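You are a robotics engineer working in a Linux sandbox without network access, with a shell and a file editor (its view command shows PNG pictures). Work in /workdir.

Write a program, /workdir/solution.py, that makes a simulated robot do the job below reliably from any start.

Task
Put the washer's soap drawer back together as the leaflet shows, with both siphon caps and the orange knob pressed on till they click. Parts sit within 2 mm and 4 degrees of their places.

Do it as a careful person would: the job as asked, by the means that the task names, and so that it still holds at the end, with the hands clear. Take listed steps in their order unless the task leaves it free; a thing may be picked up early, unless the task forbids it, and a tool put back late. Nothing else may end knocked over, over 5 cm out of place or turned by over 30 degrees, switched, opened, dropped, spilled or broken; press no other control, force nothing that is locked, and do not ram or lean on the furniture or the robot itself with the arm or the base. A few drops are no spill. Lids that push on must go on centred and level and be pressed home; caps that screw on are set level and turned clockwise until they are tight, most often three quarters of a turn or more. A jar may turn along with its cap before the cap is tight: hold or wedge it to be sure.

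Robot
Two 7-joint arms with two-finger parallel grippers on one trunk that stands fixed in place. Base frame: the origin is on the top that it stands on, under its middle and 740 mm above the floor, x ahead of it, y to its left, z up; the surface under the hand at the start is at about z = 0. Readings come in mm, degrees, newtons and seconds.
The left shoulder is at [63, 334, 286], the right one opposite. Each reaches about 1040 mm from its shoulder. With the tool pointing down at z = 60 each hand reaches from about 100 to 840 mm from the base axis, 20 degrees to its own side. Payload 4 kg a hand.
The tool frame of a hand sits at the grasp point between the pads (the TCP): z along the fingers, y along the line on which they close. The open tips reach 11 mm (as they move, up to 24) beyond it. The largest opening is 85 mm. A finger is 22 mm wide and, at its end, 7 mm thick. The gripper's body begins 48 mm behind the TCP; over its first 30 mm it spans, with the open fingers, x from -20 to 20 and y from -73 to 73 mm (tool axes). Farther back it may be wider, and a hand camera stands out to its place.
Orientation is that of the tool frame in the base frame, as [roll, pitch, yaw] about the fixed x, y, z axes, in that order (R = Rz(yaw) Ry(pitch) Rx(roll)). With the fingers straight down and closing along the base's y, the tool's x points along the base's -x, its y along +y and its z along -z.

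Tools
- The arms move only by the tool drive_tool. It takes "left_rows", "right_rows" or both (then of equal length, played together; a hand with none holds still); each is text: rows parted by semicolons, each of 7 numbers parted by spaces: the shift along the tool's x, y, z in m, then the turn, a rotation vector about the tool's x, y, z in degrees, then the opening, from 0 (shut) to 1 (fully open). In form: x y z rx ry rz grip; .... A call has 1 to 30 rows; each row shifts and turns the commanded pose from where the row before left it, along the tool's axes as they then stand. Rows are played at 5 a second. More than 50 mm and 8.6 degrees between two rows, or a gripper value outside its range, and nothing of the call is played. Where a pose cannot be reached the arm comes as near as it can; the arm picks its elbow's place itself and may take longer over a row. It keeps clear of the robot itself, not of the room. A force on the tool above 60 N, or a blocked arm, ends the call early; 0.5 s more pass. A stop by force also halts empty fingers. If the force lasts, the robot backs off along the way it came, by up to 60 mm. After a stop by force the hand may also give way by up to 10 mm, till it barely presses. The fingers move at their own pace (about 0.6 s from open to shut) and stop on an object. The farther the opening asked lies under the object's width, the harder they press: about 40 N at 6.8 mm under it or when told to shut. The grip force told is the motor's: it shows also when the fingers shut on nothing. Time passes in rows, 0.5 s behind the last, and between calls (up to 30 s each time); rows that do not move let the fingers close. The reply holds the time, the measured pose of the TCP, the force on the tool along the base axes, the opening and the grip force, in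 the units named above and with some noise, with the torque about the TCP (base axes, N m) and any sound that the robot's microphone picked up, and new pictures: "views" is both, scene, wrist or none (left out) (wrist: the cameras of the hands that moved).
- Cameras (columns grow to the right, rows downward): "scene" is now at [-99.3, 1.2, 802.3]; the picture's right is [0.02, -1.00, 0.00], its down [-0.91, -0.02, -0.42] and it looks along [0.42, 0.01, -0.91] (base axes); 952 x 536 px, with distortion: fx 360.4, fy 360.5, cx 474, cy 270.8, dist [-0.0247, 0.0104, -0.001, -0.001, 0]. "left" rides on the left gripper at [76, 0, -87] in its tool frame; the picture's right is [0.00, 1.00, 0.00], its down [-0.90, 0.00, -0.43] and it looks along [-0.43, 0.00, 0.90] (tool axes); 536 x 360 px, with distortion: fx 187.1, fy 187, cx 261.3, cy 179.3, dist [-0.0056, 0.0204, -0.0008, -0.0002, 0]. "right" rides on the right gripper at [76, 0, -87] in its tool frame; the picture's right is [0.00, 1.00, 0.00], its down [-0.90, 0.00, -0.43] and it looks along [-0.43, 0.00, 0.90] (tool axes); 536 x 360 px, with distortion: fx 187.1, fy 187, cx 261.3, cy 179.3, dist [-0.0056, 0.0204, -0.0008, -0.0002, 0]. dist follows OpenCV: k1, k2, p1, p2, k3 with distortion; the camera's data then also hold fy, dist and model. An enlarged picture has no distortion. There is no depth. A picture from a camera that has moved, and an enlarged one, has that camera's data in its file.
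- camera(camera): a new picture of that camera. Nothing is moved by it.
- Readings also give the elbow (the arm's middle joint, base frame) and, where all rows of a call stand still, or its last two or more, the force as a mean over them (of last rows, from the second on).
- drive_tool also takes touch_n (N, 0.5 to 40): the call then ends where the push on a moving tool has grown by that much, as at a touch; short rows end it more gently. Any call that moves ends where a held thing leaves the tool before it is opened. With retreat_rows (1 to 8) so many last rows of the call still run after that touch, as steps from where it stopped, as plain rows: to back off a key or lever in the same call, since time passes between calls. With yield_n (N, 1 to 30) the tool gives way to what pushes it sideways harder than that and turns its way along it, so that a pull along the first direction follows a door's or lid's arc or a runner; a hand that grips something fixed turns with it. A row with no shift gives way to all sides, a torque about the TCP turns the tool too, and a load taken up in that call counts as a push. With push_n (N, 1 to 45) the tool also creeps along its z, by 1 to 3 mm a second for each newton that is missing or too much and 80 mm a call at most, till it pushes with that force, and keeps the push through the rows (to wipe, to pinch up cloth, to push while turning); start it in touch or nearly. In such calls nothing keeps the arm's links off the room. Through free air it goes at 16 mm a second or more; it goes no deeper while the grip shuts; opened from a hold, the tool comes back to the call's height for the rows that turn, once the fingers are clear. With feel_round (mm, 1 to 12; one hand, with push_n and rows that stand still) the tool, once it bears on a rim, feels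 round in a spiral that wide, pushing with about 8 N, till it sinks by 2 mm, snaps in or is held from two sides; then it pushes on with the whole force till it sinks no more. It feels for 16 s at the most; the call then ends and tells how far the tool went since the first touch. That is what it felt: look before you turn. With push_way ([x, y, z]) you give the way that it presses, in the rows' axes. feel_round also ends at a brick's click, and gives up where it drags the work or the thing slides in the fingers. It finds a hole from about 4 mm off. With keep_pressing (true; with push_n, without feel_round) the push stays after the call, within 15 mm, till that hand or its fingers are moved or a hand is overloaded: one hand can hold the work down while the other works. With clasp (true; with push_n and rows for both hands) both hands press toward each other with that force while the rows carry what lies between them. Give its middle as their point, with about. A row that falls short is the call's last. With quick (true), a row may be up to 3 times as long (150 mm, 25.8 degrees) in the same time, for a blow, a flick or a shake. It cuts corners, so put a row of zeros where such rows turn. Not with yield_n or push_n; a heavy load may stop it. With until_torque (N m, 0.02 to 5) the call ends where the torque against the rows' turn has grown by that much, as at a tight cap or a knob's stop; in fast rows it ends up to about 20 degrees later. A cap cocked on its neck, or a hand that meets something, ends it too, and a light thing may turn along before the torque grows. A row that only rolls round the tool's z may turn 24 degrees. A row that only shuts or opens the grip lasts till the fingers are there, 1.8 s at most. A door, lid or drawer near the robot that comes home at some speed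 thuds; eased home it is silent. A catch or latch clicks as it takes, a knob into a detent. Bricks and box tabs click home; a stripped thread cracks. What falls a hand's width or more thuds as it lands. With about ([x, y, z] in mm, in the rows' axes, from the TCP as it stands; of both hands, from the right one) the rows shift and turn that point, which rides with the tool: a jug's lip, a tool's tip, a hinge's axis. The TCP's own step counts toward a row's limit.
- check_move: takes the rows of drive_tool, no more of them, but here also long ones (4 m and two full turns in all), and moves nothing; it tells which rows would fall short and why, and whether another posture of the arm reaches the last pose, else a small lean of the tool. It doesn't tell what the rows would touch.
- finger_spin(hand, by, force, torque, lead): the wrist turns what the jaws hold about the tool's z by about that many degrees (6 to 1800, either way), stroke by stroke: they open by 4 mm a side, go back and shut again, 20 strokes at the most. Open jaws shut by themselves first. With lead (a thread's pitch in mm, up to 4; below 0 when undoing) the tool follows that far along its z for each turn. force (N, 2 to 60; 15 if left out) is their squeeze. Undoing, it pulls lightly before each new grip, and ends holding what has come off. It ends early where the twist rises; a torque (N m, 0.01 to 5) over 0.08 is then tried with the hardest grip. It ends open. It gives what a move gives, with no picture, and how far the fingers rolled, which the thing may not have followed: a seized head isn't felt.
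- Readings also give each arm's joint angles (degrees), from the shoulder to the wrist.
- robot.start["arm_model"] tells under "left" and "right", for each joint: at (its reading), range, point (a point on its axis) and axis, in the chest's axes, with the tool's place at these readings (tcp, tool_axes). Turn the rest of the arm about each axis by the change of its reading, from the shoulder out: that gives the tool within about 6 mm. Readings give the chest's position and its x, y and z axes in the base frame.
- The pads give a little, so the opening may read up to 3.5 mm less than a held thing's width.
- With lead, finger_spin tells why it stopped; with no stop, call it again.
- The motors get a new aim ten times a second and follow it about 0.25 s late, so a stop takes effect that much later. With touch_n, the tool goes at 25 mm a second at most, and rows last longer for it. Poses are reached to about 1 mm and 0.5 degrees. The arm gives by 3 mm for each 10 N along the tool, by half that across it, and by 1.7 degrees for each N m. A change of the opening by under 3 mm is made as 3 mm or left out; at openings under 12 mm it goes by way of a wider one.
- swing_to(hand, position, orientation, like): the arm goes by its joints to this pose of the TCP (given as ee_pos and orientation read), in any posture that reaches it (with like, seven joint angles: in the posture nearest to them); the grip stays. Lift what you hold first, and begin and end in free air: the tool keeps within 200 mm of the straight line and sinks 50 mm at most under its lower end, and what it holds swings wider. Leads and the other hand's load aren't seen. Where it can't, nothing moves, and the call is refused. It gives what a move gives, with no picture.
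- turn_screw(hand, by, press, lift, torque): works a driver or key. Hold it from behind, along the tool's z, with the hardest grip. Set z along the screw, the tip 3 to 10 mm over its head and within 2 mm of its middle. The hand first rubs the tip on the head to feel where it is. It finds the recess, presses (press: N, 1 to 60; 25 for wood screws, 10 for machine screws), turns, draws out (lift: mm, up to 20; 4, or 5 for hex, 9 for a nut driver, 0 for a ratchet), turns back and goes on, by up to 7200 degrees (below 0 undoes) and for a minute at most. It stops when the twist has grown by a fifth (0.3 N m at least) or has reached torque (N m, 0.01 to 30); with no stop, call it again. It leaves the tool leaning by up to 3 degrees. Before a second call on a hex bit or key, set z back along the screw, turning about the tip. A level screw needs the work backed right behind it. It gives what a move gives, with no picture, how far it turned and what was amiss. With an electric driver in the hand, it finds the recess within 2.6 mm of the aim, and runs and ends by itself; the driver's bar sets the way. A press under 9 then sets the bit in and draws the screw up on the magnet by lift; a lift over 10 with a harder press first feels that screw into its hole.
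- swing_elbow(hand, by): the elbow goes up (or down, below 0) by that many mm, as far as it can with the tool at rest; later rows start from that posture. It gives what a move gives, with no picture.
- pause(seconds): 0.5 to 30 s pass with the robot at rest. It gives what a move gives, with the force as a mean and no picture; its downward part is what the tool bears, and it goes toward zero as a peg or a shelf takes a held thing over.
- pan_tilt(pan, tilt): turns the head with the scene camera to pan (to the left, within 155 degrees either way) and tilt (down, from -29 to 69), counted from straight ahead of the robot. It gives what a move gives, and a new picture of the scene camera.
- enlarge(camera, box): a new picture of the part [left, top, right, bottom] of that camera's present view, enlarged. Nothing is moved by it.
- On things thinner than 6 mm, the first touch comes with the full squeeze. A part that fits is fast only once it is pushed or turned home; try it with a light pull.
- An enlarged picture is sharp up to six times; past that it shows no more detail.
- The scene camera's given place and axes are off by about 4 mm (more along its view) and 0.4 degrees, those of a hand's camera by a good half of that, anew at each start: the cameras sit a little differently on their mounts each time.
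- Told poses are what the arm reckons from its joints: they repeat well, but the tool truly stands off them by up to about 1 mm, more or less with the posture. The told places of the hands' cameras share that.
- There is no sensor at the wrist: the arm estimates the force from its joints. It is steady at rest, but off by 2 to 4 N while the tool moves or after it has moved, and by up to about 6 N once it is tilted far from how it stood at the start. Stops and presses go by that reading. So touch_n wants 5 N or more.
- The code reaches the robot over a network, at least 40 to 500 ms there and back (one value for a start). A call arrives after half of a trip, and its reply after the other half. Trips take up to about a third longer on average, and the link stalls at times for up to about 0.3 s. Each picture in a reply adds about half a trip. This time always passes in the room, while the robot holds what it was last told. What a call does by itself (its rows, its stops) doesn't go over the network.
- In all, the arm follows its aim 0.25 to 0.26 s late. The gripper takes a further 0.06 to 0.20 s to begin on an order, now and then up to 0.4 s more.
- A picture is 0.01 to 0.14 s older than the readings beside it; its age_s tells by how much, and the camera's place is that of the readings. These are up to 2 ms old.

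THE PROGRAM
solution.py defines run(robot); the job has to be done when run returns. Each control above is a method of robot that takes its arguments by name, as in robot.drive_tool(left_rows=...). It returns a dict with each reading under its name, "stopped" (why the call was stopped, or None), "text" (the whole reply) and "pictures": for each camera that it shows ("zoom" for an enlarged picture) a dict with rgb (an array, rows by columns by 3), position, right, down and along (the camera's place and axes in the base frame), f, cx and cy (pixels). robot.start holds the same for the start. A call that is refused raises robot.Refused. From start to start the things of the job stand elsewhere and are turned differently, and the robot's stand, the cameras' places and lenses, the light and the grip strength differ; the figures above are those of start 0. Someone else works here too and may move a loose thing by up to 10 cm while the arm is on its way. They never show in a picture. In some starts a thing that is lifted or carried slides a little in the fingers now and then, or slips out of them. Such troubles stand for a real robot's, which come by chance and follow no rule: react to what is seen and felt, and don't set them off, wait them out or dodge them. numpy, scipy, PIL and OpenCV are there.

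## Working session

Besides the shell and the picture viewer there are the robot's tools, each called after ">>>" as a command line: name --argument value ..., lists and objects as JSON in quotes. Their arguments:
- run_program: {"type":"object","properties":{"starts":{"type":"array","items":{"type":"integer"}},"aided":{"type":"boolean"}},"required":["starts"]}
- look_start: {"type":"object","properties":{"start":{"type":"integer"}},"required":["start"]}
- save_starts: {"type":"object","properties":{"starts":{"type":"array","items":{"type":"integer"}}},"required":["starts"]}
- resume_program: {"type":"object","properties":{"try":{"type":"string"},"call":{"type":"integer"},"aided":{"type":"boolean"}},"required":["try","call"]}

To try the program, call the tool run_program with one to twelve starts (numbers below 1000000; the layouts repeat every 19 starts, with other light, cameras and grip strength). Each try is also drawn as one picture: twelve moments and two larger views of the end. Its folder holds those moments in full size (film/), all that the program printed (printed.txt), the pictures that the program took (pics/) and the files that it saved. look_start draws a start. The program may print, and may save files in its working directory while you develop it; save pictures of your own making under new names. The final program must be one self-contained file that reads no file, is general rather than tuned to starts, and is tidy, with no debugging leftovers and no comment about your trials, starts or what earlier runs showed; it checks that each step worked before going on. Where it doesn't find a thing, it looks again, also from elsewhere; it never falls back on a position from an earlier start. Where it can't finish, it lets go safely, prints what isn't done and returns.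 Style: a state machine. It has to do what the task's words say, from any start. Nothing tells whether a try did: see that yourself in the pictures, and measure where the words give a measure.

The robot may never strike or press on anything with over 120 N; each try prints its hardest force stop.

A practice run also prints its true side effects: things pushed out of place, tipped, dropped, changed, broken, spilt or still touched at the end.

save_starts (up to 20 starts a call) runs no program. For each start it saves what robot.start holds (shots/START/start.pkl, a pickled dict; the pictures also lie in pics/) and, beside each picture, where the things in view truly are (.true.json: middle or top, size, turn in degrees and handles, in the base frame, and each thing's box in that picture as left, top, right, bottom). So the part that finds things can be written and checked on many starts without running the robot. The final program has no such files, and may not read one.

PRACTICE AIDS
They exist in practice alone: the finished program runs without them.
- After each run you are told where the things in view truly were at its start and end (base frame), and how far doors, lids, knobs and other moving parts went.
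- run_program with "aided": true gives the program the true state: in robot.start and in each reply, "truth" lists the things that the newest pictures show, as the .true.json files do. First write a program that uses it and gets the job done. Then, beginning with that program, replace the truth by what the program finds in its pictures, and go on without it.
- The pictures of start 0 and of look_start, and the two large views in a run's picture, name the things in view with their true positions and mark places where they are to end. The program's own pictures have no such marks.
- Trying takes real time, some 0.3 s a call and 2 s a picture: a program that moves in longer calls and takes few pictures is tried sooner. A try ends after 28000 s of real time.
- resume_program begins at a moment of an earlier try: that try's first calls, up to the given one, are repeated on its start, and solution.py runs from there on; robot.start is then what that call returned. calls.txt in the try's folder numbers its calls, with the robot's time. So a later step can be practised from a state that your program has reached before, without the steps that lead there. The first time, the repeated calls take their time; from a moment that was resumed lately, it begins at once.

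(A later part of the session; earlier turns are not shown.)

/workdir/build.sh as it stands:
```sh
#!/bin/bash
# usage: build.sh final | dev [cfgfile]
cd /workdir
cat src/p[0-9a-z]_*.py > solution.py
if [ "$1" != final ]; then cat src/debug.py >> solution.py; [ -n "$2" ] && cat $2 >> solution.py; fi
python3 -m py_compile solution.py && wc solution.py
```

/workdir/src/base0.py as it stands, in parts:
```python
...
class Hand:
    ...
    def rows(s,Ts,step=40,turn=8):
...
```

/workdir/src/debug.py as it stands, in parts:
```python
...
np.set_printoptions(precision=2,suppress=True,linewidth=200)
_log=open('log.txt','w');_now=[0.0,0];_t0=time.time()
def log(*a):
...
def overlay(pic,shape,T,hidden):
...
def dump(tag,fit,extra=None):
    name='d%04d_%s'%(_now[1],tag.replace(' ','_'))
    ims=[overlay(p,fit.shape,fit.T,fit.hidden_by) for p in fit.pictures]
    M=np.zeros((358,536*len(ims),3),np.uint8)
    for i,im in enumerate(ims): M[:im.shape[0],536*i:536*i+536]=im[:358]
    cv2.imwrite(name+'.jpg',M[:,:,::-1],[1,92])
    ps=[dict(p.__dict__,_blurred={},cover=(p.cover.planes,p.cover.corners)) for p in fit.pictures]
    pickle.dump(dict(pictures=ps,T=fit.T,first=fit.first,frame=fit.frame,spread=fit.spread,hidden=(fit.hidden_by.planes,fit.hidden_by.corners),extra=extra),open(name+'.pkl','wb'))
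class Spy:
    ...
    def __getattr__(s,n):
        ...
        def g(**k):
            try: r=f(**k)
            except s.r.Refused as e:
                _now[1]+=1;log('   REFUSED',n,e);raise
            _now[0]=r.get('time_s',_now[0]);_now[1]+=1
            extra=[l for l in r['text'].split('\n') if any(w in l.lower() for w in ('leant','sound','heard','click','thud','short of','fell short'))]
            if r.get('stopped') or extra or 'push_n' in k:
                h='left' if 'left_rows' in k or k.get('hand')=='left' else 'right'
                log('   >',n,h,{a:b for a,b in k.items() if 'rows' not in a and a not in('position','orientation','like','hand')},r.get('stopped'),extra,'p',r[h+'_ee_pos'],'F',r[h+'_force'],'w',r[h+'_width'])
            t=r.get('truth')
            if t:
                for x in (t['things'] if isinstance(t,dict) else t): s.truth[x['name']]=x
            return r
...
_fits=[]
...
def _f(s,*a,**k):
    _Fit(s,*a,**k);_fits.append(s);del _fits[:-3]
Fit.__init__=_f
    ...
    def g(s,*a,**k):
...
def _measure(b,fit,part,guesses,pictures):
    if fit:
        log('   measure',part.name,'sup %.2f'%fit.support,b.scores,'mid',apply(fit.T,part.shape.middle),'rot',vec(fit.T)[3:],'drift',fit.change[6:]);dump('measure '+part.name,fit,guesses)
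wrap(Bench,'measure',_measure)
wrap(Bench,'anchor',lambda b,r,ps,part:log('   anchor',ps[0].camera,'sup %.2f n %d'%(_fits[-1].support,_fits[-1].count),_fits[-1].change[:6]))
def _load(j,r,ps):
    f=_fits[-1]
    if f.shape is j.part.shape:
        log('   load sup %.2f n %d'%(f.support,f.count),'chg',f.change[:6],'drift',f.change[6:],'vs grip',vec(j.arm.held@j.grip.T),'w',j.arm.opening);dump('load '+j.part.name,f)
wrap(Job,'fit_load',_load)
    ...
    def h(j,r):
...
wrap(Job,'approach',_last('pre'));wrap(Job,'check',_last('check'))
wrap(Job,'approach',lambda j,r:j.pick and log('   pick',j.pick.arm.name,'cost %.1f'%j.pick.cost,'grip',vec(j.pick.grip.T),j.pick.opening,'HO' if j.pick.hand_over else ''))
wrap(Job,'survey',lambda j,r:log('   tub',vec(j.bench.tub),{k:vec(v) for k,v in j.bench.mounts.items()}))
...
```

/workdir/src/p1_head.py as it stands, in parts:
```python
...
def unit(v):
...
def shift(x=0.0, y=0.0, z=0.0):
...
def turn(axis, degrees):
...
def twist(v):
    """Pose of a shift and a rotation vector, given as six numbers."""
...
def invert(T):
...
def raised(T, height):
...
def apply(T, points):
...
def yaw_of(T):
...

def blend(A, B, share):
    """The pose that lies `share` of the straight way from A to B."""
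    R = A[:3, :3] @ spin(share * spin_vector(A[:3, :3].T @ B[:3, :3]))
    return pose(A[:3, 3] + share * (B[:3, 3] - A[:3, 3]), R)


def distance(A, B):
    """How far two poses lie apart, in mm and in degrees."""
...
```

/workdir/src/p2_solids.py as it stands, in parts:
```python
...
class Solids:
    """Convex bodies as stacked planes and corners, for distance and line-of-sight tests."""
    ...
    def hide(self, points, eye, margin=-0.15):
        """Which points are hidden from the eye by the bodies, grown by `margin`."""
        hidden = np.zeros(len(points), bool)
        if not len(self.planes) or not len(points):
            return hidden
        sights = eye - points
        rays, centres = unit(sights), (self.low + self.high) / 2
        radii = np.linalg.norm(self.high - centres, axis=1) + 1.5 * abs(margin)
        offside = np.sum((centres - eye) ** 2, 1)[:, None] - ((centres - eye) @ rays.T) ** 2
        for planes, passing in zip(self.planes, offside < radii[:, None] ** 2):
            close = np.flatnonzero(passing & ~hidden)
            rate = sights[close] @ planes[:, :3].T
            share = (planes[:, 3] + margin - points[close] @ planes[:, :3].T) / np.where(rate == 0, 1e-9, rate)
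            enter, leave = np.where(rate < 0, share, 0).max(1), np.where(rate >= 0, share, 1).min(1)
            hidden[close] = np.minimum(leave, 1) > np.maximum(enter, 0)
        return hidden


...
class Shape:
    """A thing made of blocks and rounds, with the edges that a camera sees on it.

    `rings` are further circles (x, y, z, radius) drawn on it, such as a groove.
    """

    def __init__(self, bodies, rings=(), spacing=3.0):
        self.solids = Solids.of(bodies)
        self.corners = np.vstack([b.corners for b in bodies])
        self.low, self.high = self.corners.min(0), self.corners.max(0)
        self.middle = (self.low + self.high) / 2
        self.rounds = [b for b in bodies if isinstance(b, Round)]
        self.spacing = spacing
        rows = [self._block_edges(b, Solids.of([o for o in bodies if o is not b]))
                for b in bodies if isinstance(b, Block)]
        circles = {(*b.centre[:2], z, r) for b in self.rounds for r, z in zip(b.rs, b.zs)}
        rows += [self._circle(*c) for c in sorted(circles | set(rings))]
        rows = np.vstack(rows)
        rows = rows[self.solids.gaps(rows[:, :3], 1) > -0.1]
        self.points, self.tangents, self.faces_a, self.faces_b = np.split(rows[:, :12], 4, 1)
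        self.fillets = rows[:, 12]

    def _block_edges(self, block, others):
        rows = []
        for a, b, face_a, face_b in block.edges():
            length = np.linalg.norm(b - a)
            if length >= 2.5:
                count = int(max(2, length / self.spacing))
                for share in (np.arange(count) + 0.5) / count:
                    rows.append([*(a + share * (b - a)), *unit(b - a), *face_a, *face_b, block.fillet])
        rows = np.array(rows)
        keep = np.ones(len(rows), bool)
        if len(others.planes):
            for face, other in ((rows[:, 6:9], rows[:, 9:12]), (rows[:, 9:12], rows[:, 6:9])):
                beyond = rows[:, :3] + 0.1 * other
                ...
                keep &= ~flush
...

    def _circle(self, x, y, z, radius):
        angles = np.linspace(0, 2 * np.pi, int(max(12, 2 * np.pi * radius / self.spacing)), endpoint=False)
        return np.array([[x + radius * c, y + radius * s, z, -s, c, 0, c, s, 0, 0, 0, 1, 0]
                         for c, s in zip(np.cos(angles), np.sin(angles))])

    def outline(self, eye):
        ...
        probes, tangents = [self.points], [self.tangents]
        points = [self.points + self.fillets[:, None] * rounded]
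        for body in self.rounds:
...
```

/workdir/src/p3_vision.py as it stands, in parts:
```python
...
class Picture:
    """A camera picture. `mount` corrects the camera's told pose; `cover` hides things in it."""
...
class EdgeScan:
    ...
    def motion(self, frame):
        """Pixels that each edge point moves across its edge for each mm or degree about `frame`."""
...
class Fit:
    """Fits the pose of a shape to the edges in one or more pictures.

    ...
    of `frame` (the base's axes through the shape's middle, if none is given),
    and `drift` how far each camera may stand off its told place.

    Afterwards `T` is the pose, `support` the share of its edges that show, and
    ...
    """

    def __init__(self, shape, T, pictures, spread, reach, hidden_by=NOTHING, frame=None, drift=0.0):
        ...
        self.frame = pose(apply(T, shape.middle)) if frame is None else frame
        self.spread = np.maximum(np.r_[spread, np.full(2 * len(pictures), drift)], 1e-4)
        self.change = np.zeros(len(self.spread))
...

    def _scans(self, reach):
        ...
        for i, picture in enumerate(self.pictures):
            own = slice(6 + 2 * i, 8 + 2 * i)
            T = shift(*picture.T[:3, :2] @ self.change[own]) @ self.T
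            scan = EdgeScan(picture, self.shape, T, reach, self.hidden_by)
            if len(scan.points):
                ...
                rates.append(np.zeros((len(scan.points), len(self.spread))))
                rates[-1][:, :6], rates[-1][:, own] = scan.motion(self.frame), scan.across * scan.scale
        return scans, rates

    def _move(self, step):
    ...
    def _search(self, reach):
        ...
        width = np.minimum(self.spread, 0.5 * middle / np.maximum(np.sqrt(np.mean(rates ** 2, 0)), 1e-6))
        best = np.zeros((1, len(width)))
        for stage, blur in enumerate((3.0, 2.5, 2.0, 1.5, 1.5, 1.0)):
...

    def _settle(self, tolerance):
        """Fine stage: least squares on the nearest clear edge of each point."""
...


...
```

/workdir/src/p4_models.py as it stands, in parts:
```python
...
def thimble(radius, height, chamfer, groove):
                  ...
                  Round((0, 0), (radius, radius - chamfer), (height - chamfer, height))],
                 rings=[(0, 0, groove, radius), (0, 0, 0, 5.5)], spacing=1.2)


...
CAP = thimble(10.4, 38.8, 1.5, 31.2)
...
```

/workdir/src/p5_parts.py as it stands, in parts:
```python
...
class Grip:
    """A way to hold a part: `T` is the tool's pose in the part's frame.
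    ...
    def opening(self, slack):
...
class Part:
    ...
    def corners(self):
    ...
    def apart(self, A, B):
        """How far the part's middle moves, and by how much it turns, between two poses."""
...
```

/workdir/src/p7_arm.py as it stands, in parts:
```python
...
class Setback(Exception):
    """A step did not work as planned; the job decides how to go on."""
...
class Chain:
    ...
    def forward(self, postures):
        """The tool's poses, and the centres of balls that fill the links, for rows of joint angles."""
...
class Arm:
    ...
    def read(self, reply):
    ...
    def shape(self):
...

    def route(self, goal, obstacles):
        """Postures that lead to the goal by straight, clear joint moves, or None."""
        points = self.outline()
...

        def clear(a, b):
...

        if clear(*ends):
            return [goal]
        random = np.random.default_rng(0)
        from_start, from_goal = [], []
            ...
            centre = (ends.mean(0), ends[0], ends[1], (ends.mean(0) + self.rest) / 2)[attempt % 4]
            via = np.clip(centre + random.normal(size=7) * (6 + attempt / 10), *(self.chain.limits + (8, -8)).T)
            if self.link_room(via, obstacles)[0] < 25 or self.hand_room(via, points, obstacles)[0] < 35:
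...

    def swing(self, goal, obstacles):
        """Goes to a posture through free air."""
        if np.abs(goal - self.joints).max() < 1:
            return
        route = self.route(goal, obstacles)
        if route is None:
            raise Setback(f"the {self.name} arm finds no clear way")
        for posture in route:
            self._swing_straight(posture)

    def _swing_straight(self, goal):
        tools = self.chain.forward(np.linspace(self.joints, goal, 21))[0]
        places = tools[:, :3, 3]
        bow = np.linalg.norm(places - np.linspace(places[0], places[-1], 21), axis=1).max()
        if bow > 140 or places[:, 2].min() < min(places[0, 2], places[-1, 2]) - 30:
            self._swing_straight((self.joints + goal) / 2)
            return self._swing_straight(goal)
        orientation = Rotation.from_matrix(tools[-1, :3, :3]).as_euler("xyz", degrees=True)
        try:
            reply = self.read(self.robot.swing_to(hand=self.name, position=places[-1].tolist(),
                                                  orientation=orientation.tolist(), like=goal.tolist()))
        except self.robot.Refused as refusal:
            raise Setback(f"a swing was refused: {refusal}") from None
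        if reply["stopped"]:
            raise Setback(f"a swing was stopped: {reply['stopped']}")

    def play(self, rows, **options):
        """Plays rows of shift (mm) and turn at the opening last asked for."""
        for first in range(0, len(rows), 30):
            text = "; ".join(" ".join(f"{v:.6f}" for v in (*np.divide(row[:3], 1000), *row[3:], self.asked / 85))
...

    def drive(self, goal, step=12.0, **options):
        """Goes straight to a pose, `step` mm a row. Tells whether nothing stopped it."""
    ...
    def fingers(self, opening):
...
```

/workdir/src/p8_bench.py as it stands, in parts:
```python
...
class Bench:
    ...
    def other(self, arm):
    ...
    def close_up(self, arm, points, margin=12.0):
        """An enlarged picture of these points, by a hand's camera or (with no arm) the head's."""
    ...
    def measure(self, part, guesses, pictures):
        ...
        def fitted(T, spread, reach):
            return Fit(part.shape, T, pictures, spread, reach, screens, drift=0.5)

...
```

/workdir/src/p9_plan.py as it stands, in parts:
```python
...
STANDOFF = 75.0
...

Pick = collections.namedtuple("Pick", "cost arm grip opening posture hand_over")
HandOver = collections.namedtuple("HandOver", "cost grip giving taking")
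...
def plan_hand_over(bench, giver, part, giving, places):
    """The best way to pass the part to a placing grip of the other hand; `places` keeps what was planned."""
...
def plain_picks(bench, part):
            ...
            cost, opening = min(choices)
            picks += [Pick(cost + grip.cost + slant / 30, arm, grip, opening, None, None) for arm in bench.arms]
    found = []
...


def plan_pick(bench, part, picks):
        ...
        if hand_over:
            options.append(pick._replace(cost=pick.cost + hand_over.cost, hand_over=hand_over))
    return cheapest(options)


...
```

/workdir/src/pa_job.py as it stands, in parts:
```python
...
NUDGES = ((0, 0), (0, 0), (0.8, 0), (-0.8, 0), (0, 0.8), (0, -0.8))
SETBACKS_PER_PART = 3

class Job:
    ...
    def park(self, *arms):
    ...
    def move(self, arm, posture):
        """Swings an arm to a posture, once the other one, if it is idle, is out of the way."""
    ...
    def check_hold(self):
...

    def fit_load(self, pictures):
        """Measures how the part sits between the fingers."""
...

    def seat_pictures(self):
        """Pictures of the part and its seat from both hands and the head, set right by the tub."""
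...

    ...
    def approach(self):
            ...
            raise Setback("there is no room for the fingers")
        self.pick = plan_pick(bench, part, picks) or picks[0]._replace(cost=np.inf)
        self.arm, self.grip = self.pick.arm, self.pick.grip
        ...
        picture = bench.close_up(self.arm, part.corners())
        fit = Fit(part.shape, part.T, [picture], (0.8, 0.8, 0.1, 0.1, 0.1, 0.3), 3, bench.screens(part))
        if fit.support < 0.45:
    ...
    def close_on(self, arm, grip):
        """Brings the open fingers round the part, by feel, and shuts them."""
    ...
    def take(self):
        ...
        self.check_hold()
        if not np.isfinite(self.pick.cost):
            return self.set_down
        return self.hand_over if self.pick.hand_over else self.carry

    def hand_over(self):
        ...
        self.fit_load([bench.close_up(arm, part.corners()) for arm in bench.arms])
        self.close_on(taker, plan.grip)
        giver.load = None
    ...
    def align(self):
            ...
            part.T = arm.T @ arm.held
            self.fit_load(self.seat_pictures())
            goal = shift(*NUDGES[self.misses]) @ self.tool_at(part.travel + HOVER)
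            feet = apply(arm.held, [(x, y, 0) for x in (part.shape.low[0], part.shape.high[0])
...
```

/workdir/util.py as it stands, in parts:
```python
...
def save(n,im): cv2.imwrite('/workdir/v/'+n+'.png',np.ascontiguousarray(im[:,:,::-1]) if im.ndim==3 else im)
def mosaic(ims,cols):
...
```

View /workdir/runs/008_start1/film.png

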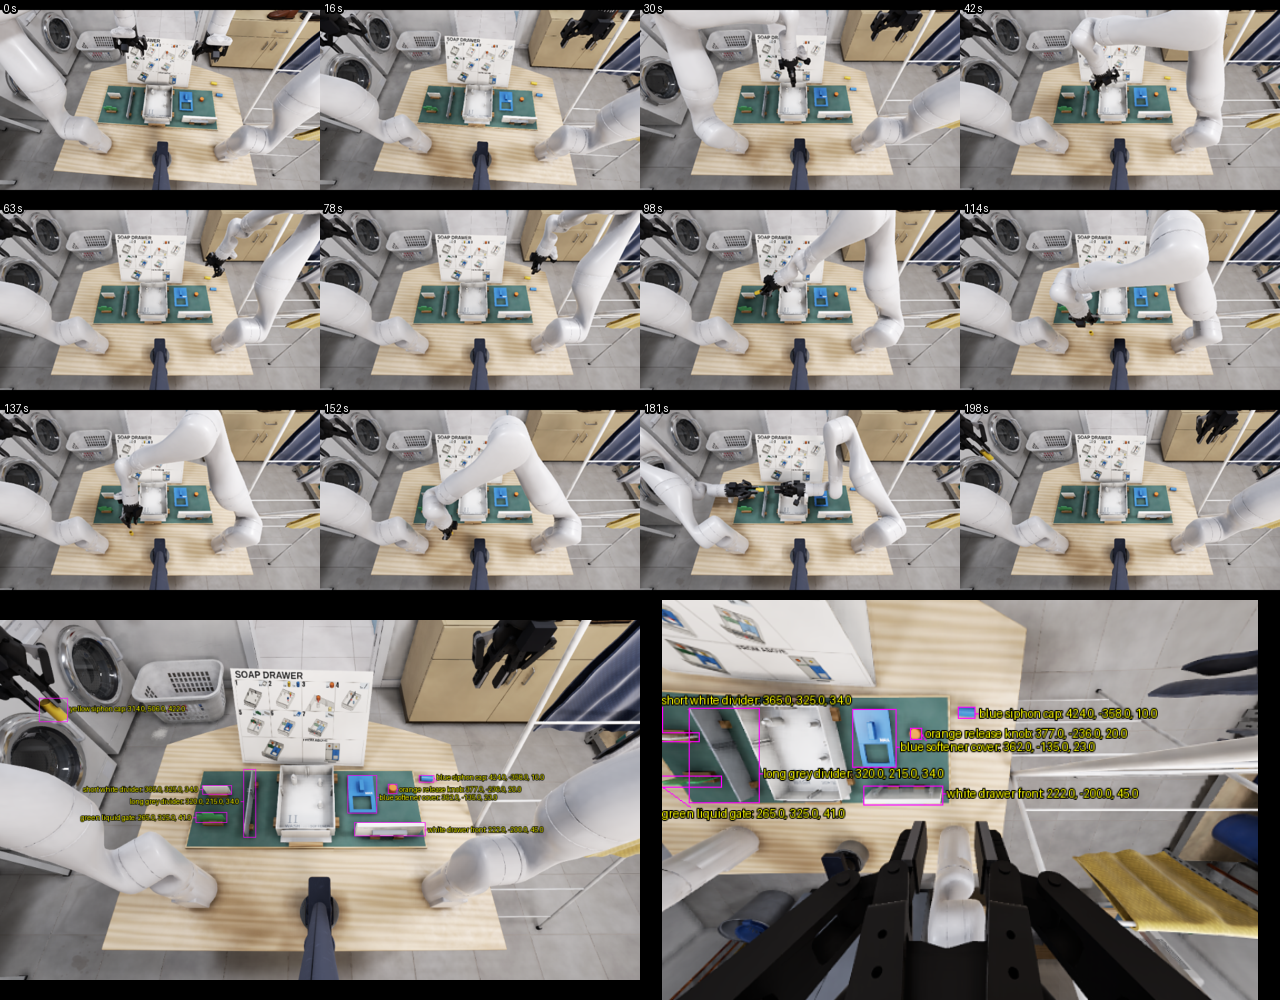

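```bash
cd /workdir && cat > ed.py <<'E'
def sub(p,a,b,n=1):
    p='/workdir/src/'+p;s=open(p).read()
    assert s.count(a)>=1,(p,a[:60])
    assert n==0 or s.count(a)==n,(p,a[:60],s.count(a))
    open(p,'w').write(s.replace(a,b))
def between(p,a,b,new):
    p='/workdir/src/'+p;s=open(p).read()
    i=s.index(a);j=s.index(b,i) if b else len(s)
    open(p,'w').write(s[:i]+new+s[j:])
E
python3 - <<'E'
from ed import *
sub('p2_solids.py','''        for planes, passing in zip(self.planes, offside < radii[:, None] ** 2):
''','''        apart = (self.planes[..., :3] @ eye - self.planes[..., 3]).max(1) > 8
        for planes, passing in zip(self.planes[apart], (offside < radii[:, None] ** 2)[apart]):
''')
sub('p2_solids.py','"""Which points are hidden from the eye by the bodies, grown by `margin`."""','"""Which points the bodies, grown by `margin`, hide from the eye; its own housing hides none."""')
sub('p2_solids.py','''    `rings` are further circles (x, y, z, radius) drawn on it, such as a groove.''','''    `rings` are further circles (z, radius, depth) round its z axis: a groove, or
    the rim of a bore that is sunk by `depth` into the face at z.''')
sub('p2_solids.py','''        rows += [self._circle(*c) for c in sorted(circles | set(rings))]
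''','''        rows += [self._circle(*c) for c in sorted(circles)] + [self._circle(0, 0, *ring) for ring in rings]
''')
sub('p2_solids.py',"self.fillets = rows[:, 12]","self.fillets, self.depths = rows[:, 12:13], rows[:, 13:]")
sub('p2_solids.py',"*face_b, block.fillet])","*face_b, block.fillet, 0])")
sub('p2_solids.py',"def _circle(self, x, y, z, radius):","def _circle(self, x, y, z, radius, depth=0.0):")
sub('p2_solids.py',"c, s, 0, 0, 0, 1, 0]","c, s, 0, 0, 0, 1, 0, depth]")
sub('p2_solids.py',"points = [self.points + self.fillets[:, None] * rounded]","points = [self.points + self.fillets * rounded + self.depths * Z]")
sub('p4_models.py',"rings=[(0, 0, groove, radius), (0, 0, 0, 5.5)]","rings=[(groove, radius), (0, 7.6), (0, 5.4, 2.2)]")
between('p3_vision.py',"        best = np.zeros((1, len(width)))","    def _settle",'''        groups = [slice(0, 6)] + [slice(i, i + 2) for i in range(6, len(width), 2) if self.spread[i] > 0.3]
        best = np.zeros((1, len(width)))
        for stage, blur in enumerate((3.0, 2.5, 2.0, 1.5, 1.5, 1.0)):
            bell = np.exp(-0.5 * (np.arange(-9, 10) / blur) ** 2)
            padded = np.pad(gains, ((0, 0), (9, 9)))
            field = np.max([w * padded[:, i:i + gains.shape[1]] for i, w in enumerate(bell)], 0)
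            field[:, [0, -1]] = 0
            for group in groups:
                count, shrink = (700, 0.55 ** stage) if group.start == 0 else (150, 0.8 ** stage)
                trials = best[random.integers(len(best), size=count)]
                trials[:, group] += random.normal(size=trials[:, group].shape) * width[group] * shrink
                trials = np.vstack([best, trials])
                columns = np.clip(np.rint(trials @ rates.T).astype(int) + middle, 0, 2 * middle)
                scores = field[rows, columns].mean(1) - 0.004 * np.sum(((self.change + trials) / self.spread) ** 2, 1)
                best = trials[np.argsort(-scores)[:20]]
        self._move(best[0])

''')
sub('p8_bench.py',"drift=0.5","drift=1.0")
sub('p1_head.py','''def blend(''','''def roll_pitch_yaw(T):
    M = turn(Z, -yaw_of(T)) @ T
    return [float(np.degrees(np.arctan2(-M[1, 2], M[1, 1]))), float(np.degrees(np.arctan2(-M[2, 0], M[0, 0]))), yaw_of(T)]


def blend(''')
between('p7_arm.py',"    def swing(self","    def play(",'''    def swing(self, goal, obstacles):
        """Goes to a posture through free air; where the robot refuses a route, it tries others."""
        for attempt in range(5):
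            if np.abs(goal - self.joints).max() < 1.5:
                return
            route = self.route(goal, obstacles, attempt)
            if route is None:
                break
            try:
                for posture in route:
                    self._swing_straight(posture)
                return
            except self.robot.Refused:
                pass
        raise Setback(f"the {self.name} arm finds no clear way")

    def _swing_straight(self, goal):
        tools = self.chain.forward(np.linspace(self.joints, goal, 21))[0]
        places = tools[:, :3, 3]
        bow = np.linalg.norm(places - np.linspace(places[0], places[-1], 21), axis=1).max()
        if bow > 140 or places[:, 2].min() < min(places[0, 2], places[-1, 2]) - 30:
            self._swing_straight((self.joints + goal) / 2)
            return self._swing_straight(goal)
        reply = self.read(self.robot.swing_to(hand=self.name, position=places[-1].tolist(),
                                              orientation=roll_pitch_yaw(tools[-1]), like=goal.tolist()))
        if reply["stopped"]:
            raise Setback(f"a swing was stopped: {reply['stopped']}")

''')
sub('p7_arm.py','''    def route(self, goal, obstacles):
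        """Postures that lead to the goal by straight, clear joint moves, or None."""''','''    def route(self, goal, obstacles, detour=0):
        """Postures that lead to the goal by straight, clear joint moves, or None. Each `detour` gives others."""''')
sub('p7_arm.py','''        if clear(*ends):
            return [goal]
        random = np.random.default_rng(0)''','''        if not detour and clear(*ends):
            return [goal]
        random = np.random.default_rng(detour)''')
sub('p7_arm.py',"(6 + attempt / 10)","(6 + 4 * detour + attempt / 10)")
between('pa_job.py',"    def fit_load(","    def seat_pictures",'''    def fit_load(self, pictures, drift):
        """Measures how the part sits between the fingers. Tells whether it has slid there."""
        arm, part = self.arm, self.part
        self.check_hold()
        before, pads, screens = arm.T @ arm.held, arm.T @ shift(z=14), self.bench.screens(part)
        fit = Fit(part.shape, before, pictures, (2, 0.7, 2, 0.7, 3, 0.7), 5, screens, pads, drift)
        if fit.support < 0.62:
            turned = [pads @ turn(Y, angle) @ invert(pads) @ before for angle in range(-90, 91, 15)]
            wide = [Fit(part.shape, T, pictures, (6, 0.7, 6, 0.7, 8, 0.7), 12, screens, pads, drift) for T in turned]
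            fit = max(wide + [fit], key=lambda fit: fit.evidence)
        if fit.support < 0.45:
            raise Setback("it does not show in the fingers")
        part.T, arm.held = fit.T, invert(arm.T) @ fit.T
        slid = np.any(np.greater(part.apart(invert(self.grip.T), arm.held), (4, 7)))
        if slid:
            self.grip = Grip(invert(arm.held), self.grip.width, 0, self.grip.placing)
        return slid

''')
between('pa_job.py',"        return self.hand_over if self.pick.hand_over","        self.close_on(taker",'''        return self.carry if self.grip.placing else self.hand_over

    def hand_over(self):
        """Passes a part that lay on its side to the other hand, which takes it by its top."""
        bench, part = self.bench, self.part
        giver, giving, taker = self.arm, self.grip, bench.other(self.arm)
        self.park(taker)
        plan = plan_hand_over(bench, giver, part, giving, {})
        if not plan:
            return self.set_down
        self.move(giver, plan.giving)
        part.T = giver.T @ giver.held
        if self.fit_load([bench.close_up(giver, part.corners(), 25)], 0):
            return self.hand_over
        taker.fingers(plan.grip.opening(12))
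        self.move(taker, plan.taking)
        if self.fit_load([bench.close_up(arm, part.corners()) for arm in bench.arms], 1.0):
            return self.hand_over
        part.T = Fit(part.shape, part.T, [bench.close_up(taker, part.corners())], (1, 1, 1, 0.1, 0.1, 0.1), 3).T
''')
sub('pa_job.py','''        if not np.isfinite(self.pick.cost):
            return self.set_down
''','')
sub('pa_job.py',"or picks[0]._replace(cost=np.inf)","or picks[0]")
sub('pa_job.py',"            self.fit_load(self.seat_pictures())\n","            if self.fit_load(self.seat_pictures(), 0.2):\n                arm.drive(raised(arm.T, STANDOFF), 8)\n                return self.carry\n")
sub('pa_job.py',"(0.8, 0.8, 0.1, 0.1, 0.1, 0.3), 3,","(1.5, 1.5, 0.1, 0.1, 0.1, 0.3), 5,")
sub('p9_plan.py','"cost arm grip opening posture hand_over"','"cost arm grip opening posture"')
sub('p9_plan.py',"opening, None, None)","opening, None)")
sub('p9_plan.py',", hand_over=hand_over))","))")
sub('debug.py',"def _load(j,r,ps):\n    f=_fits[-1]\n    if f.shape is j.part.shape:","def _load(j,r,ps,d):\n    f=([x for x in _fits if x.T is j.part.T]+[max(_fits[-14:],key=lambda f:f.evidence)])[0]\n    if f.shape is j.part.shape:")
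sub('debug.py',"del _fits[:-3]","del _fits[:-16]")
sub('debug.py',"'w',j.arm.opening);dump","'w',j.arm.opening,'SLID' if r else '');dump")
sub('debug.py',",'HO' if j.pick.hand_over else ''","")
sub('debug.py',"_now[1]+=1;log('   REFUSED',n,e);raise","log('   REFUSED',n,e,k);raise")
sub('debug.py',"            extra=[","""            if 'left_ee_pos' in r and n!='enlarge': _all.write('#%d %.1f %s %s\\n'%(_now[1],_now[0],n,{a:b for a,b in k.items() if a not in('position','orientation')} if n!='drive_tool' else list(k))+''.join('    %s %s %s q %s F %s w %s\\n'%(h[0],r[h+'_ee_pos'],r[h+'_orientation'],r[h+'_joint angles'],r[h+'_force'],r[h+'_width']) for h in('left','right')));_all.flush()
            extra=[""")
sub('debug.py',"_log=open('log.txt','w');","_log=open('log.txt','w');_all=open('all.txt','w');")
sub('debug.py',"r.get('stopped'),extra","str(r.get('stopped'))[:70],extra")
E
cat >> dev.py <<'E'
def undump(f):
    d=pickle.load(open(glob.glob(f)[0],'rb'));ps=[]
    for x in d['pictures']:
        p=Picture.__new__(Picture);p.__dict__.update(x);p.cover=Solids(*x['cover']);ps.append(p)
    d['pictures']=ps;d['hidden']=Solids(*d['hidden']);return d
def D(run,s,n): return undump(f'/workdir/runs/{run:03d}_start{s}/d{n:04d}*.pkl')
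E
cat > m18.py <<'E'
from dev import *
ims=[]
d=D(8,1,62)
for k in range(2):
  t=time.time();f=Fit(CAP,d['T']@twist(np.array([2,1,2,3,-3,0])*k),d['pictures'],(5,5,5,6,6,5),10,d['hidden'],drift=1.0);print(f.support,f.evidence,f.change[6:],apply(f.T,CAP.middle),time.time()-t)
ims+=[overlay(p,[(CAP,f.T)],1) for p in d['pictures'][1:]]
d=D(8,1,45);pads=d['frame']
for a in range(-90,91,15):
    f=Fit(CAP,pads@turn(Y,a)@invert(pads)@d['first'],d['pictures'],(6,.7,6,.7,8,.7),12,d['hidden'],pads);print(a,round(f.support,2),round(f.evidence),f.change[:6])
    if a==-90 or f.evidence>g.evidence:g=f
ims.append(overlay(d['pictures'][0],[(CAP,g.T)],1))
save('a',mosaic(ims,3))
E
python3 m18.py
```

```text
0.8996685043026669 269.16379393789543 [-0.48  0.23 -1.69 -0.95  0.2  -1.72] [122.51 159.93  21.68] 0.12027955055236816
0.9110631670143688 271.88500956382353 [-0.43  0.32 -1.75 -1.06  0.18 -1.72] [122.58 159.94  21.82] 0.10506987571716309
-90 0.42 3 [4.87 0.72 6.46 0.11 0.4  0.05]
-75 0.57 8 [ 3.23  0.23 -1.77  0.02 -3.86  0.01]
-60 0.39 2 [ -7.47   0.28   1.09  -0.04 -13.96  -0.03]
-45 0.34 -1 [-1.4   0.04 -5.65  0.01  4.3  -0.01]
-30 0.47 10 [ 3.57  0.37 -9.9   0.06  2.2   0.01]
-15 0.47 5 [ 2.21  0.24 -8.77 -0.   -9.16  0.1 ]
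0 0.4 0 [ 8.3  -0.07 -0.12  0.01  6.18  0.07]
15 0.56 19 [-12.41  -0.57   6.87   0.07  12.24   0.12]
30 0.42 0 [ 6.48 -0.5   6.91  0.07 -4.66 -0.05]
45 0.59 16 [-3.23 -0.52  1.59  0.13  3.29  0.13]
60 0.43 11 [ -5.34  -0.48  -0.49  -0.06 -11.99  -0.01]
75 0.83 58 [-7.92 -0.48  9.98 -0.3  -2.06 -0.05]
90 0.56 22 [-3.72 -0.28  6.13 -0.49 -7.14 -0.05]
```

View /workdir/v/a.png

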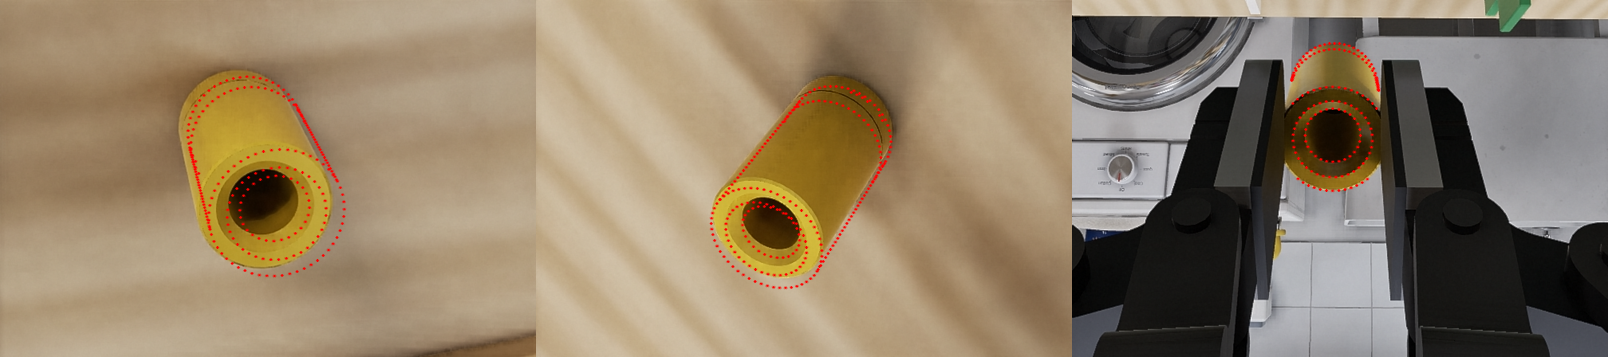

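```bash
cd /workdir && python3 - <<'E'
from ed import *
sub('p3_vision.py','''    and `drift` how far each camera may stand off its told place.
''','''    and `drift` how far each camera may stand off its told place. The apparent
    size of a small shape is not trusted to tell its distance.
''')
sub('p3_vision.py',"np.r_[spread, np.full(2 * len(pictures), drift)]","np.r_[spread, np.tile((drift, drift, sizing), len(pictures))]")
sub('p3_vision.py',"        self.spread = np.maximum(","        sizing = drift + 120 / np.max(shape.high - shape.low)\n        self.spread = np.maximum(")
sub('p3_vision.py','''            own = slice(6 + 2 * i, 8 + 2 * i)
            T = shift(*picture.T[:3, :2] @ self.change[own]) @ self.T
''','''            own, line = slice(6 + 3 * i, 9 + 3 * i), unit(apply(self.T, self.shape.middle) - picture.eye)
            moves = np.c_[picture.T[:3, :2], line]
            T = shift(*moves @ self.change[own]) @ self.T
''')
sub('p3_vision.py',"rates[-1][:, :6], rates[-1][:, own] = scan.motion(self.frame), scan.across * scan.scale","rates[-1][:, :6] = scan.motion(self.frame)\n                rates[-1][:, own] = rates[-1][:, :3] @ self.frame[:3, :3].T @ moves")
sub('p3_vision.py',"range(6, len(width), 2) if","range(6, len(width), 3) if")
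sub('debug.py',"ims=[overlay(p,fit.shape,fit.T,fit.hidden_by) for p in fit.pictures]","ims=[overlay(p,fit.shape,shift(*np.c_[p.T[:3,:2],unit(apply(fit.T,fit.shape.middle)-p.eye)]@fit.change[6+3*i:9+3*i])@fit.T,fit.hidden_by) for i,p in enumerate(fit.pictures)]")
sub('debug.py',"fit.change[6:])","fit.change[6:].round(1))")
sub('debug.py',"'drift',f.change[6:],","'drift',f.change[6:].round(1),")
sub('pa_job.py',"SETBACKS_PER_PART = 3","SETBACKS_PER_PART = 4")
E
python3 m18.py | head -2; ./build.sh dev
```

```text
0.9145532037410345 274.4090205295587 [-0.67 -0.38 -2.82 -1.54 -0.22 -1.55 -0.33 -0.74 -1.93] [122.39 160.04  19.88] 0.13002562522888184
0.9112309504114449 273.25211087223806 [-0.68 -0.39 -2.85 -1.54 -0.19 -1.72 -0.38 -0.68 -1.86] [122.42 160.06  19.76] 0.10756134986877441
 1966 11302 95257 solution.py
```

>>> run_program --starts '[1,3,4,6]' --aided true

```text
start 1: the program ran to its end; ended at 208 s after 105 calls; force stops 0; side effects: drawer tub is still touched; picture: runs/009_start1/film.png
truly, at the start (base frame, mm): long grey divider middle [320.0, 215.0, 34.0], turned -90.0 degrees; short white divider middle [365.0, 325.0, 34.0], turned -90.0 degrees; green liquid gate middle [265.0, 325.0, 41.0], turned -90.0 degrees; blue softener cover middle [362.0, -135.0, 23.0], turned -90.0 degrees; white drawer front middle [222.0, -200.0, 45.0], turned -90.0 degrees; blue siphon cap middle [424.0, -358.0, 10.0], turned -94.0 degrees; yellow siphon cap middle [518.0, -335.0, 10.0], turned 172.0 degrees; orange release knob middle [377.0, -236.0, 20.0], turned 26.0 degrees; soap drawer leaflet middle [581.0, 54.0, 133.0], turned -92.0 degrees; soap drawer tub middle [319.0, 40.0, 37.0], turned -90.0 degrees; green work board middle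 [320.0, 40.0, 12.0], turned -90.0 degrees
truly, at the end (base frame, mm): long grey divider middle [320.0, 215.0, 34.0], turned -90.0 degrees; short white divider middle [365.0, 325.0, 34.0], turned -90.0 degrees; green liquid gate middle [265.0, 325.0, 41.0], turned -90.0 degrees; blue softener cover middle [362.0, -135.0, 23.0], turned -90.0 degrees; white drawer front middle [222.0, -200.0, 45.0], turned -90.0 degrees; blue siphon cap middle [424.0, -358.0, 10.0], turned -94.0 degrees; yellow siphon cap middle [151.0, -179.0, 96.0], turned -170.0 degrees; orange release knob middle [377.0, -236.0, 20.0], turned 26.0 degrees
yellow siphon cap: it does not click
yellow siphon cap: a swing was stopped: stopped (left hand): the held thing left the tool; the commanded pose is now the measured one
yellow siphon cap: it is not where it showed before
yellow siphon cap: it does not show
Not done: yellow siphon cap, blue siphon cap, orange knob, long divider, green gate, short divider, softener cover, drawer front

start 3: the program ran to its end; ended at 329 s after 162 calls; force stops 0; side effects: none; picture: runs/009_start3/film.png
truly, at the start (base frame, mm): long grey divider middle [272.0, 251.0, 15.0], turned -82.0 degrees; short white divider middle [315.0, 325.0, 34.0], turned -90.0 degrees; green liquid gate middle [215.0, 325.0, 41.0], turned -90.0 degrees; blue softener cover middle [376.0, -157.0, 23.0], turned -173.0 degrees; white drawer front middle [172.0, -200.0, 45.0], turned -90.0 degrees; blue siphon cap middle [341.0, -298.0, 19.0], turned -165.0 degrees; yellow siphon cap middle [388.0, -352.0, 10.0], turned 142.0 degrees; orange release knob middle [243.0, -315.0, 20.0], turned 17.0 degrees; soap drawer leaflet middle [540.0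, 46.0, 133.0], turned -90.0 degrees; soap drawer tub middle [269.0, 40.0, 37.0], turned -90.0 degrees; green work board middle [270.0, 40.0, 12.0], turned -90.0 degrees
truly, at the end (base frame, mm): long grey divider middle [272.0, 251.0, 15.0], turned -82.0 degrees; short white divider middle [315.0, 325.0, 34.0], turned -90.0 degrees; green liquid gate middle [215.0, 325.0, 41.0], turned -90.0 degrees; blue softener cover middle [376.0, -157.0, 23.0], turned -173.0 degrees; white drawer front middle [172.0, -200.0, 45.0], turned -90.0 degrees; blue siphon cap middle [341.0, -298.0, 19.0], turned -165.0 degrees; yellow siphon cap middle [80.0, 141.0, 28.0], turned 120.0 degrees; orange release knob middle [243.0, -315.0, 20.0], turned 17.0 degrees
yellow siphon cap: it does not click
yellow siphon cap: the left arm finds no clear way
yellow siphon cap: it is not where it showed before
yellow siphon cap: it has been moved
Not done: yellow siphon cap, blue siphon cap, orange knob, long divider, green gate, short divider, softener cover, drawer front

start 4: the program ran to its end; ended at 371 s after 195 calls; force stops 0; side effects: none; picture: runs/009_start4/film.png
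truly, at the start (base frame, mm): long grey divider middle [320.0, 265.0, 34.0], turned -90.0 degrees; short white divider middle [365.0, 375.0, 34.0], turned -90.0 degrees; green liquid gate middle [265.0, 375.0, 41.0], turned -90.0 degrees; blue softener cover middle [362.0, -85.0, 23.0], turned -90.0 degrees; white drawer front middle [117.0, -149.0, 36.0], turned -91.0 degrees; blue siphon cap middle [512.0, -242.0, 10.0], turned -163.0 degrees; yellow siphon cap middle [443.0, -183.0, 19.0], turned -118.0 degrees; orange release knob middle [368.0, -306.0, 11.0], turned 119.0 degrees; soap drawer tub middle [319.0, 90.0, 37.0], turned -90.0 degrees; soap drawer leaflet middle [590.0, 90.0, 133.0], turned -90.0 degrees; green work board middle [320.0, 90.0, 12.0], turned -90.0 degrees
truly, at the end (base frame, mm): long grey divider middle [320.0, 265.0, 34.0], turned -90.0 degrees; short white divider middle [365.0, 375.0, 34.0], turned -90.0 degrees; green liquid gate middle [265.0, 375.0, 41.0], turned -90.0 degrees; blue softener cover middle [362.0, -85.0, 23.0], turned -90.0 degrees; white drawer front middle [117.0, -149.0, 36.0], turned -91.0 degrees; blue siphon cap middle [512.0, -242.0, 10.0], turned -163.0 degrees; yellow siphon cap middle [390.0, -209.0, 29.0], turned -118.0 degrees; orange release knob middle [368.0, -306.0, 11.0], turned 119.0 degrees; navy hand towel middle [462.0, -746.0, 384.0], its own corners [[450.0, -548.0, 210.0], [454.0, -935.0, 219.0], [466.0, -946.0, 212.0], [478.0, -568.0, 219.0]], 6% lying open
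yellow siphon cap: the left arm finds no clear way
yellow siphon cap: it does not click
yellow siphon cap: the left arm finds no clear way
yellow siphon cap: the left arm finds no clear way
Not done: yellow siphon cap, blue siphon cap, orange knob, long divider, green gate, short divider, softener cover, drawer front

start 6: the program ran to its end; ended at 250 s after 110 calls; force stops 1, the hardest at 63 N; side effects: drawer tub is still touched; picture: runs/009_start6/film.png
truly, at the start (base frame, mm): long grey divider middle [320.0, 265.0, 34.0], turned -90.0 degrees; short white divider middle [365.0, 375.0, 34.0], turned -90.0 degrees; green liquid gate middle [265.0, 375.0, 41.0], turned -90.0 degrees; blue softener cover middle [362.0, -85.0, 23.0], turned -90.0 degrees; white drawer front middle [222.0, -150.0, 45.0], turned -90.0 degrees; blue siphon cap middle [394.0, -308.0, 10.0], turned 75.0 degrees; yellow siphon cap middle [417.0, -254.0, 19.0], turned 89.0 degrees; orange release knob middle [288.0, -264.0, 20.0], turned 62.0 degrees; soap drawer leaflet middle [590.0, 90.0, 133.0], turned -90.0 degrees; soap drawer tub middle [319.0, 90.0, 37.0], turned -90.0 degrees; green work board middle [320.0, 90.0, 12.0], turned -90.0 degrees
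truly, at the end (base frame, mm): long grey divider middle [320.0, 265.0, 34.0], turned -90.0 degrees; short white divider middle [365.0, 375.0, 34.0], turned -90.0 degrees; green liquid gate middle [265.0, 375.0, 41.0], turned -90.0 degrees; blue softener cover middle [362.0, -85.0, 23.0], turned -90.0 degrees; white drawer front middle [223.0, -150.0, 45.0], turned -90.0 degrees; blue siphon cap middle [394.0, -308.0, 10.0], turned 75.0 degrees; yellow siphon cap middle [126.0, -180.0, 108.0], turned -133.0 degrees; orange release knob middle [288.0, -264.0, 20.0], turned 62.0 degrees; navy hand towel middle [462.0, -746.0, 384.0], its own corners [[450.0, -548.0, 210.0], [454.0, -935.0, 219.0], [466.0, -946.0, 212.0], [478.0, -568.0, 219.0]], 6% lying open
yellow siphon cap: it does not click
yellow siphon cap: a swing was stopped: stopped (left hand): the held thing left the tool; the commanded pose is now the measured one
yellow siphon cap: it is not where it showed before
yellow siphon cap: a swing was stopped: stopped (right hand): the force on the tool passed its limit at 63 N (the readings are from after the stop); the commanded pose is now the measured one
Not done: yellow siphon cap, blue siphon cap, orange knob, long divider, green gate, short divider, softener cover, drawer front
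```

```bash
cd /workdir && ls && wc -l src/* && ls runs | tail -20
```

```text
__pycache__
build.sh
dev.py
ed.py
kin0.py
m1.py
m10.py
m11.py
m12.py
m13.py
m14.py
m15.py
m16.py
m17.py
m18.py
m2.py
m3.py
m4.py
m5.py
m6.py
m7.py
m8.py
m9.py
pics
runs
shots
solution.py
src
stack.py
start0
t1.py
t2.py
util.py
v
   127 src/base0.py
   100 src/debug.py
    21 src/e1.py
    32 src/e2.py
    64 src/e3.py
    23 src/e4.py
   108 src/p1_head.py
   177 src/p2_solids.py
   241 src/p3_vision.py
    82 src/p4_models.py
   142 src/p5_parts.py
   127 src/p6_search.py
   275 src/p7_arm.py
   174 src/p8_bench.py
   185 src/p9_plan.py
   355 src/pa_job.py
  2233 total
005_start1
006_start1
007_start0
007_start10
007_start12
007_start13
007_start14
007_start17
007_start18
007_start3
007_start5
007_start7
007_start8
007_start9
008_start1
008_start3
009_start1
009_start3
009_start4
009_start6
```

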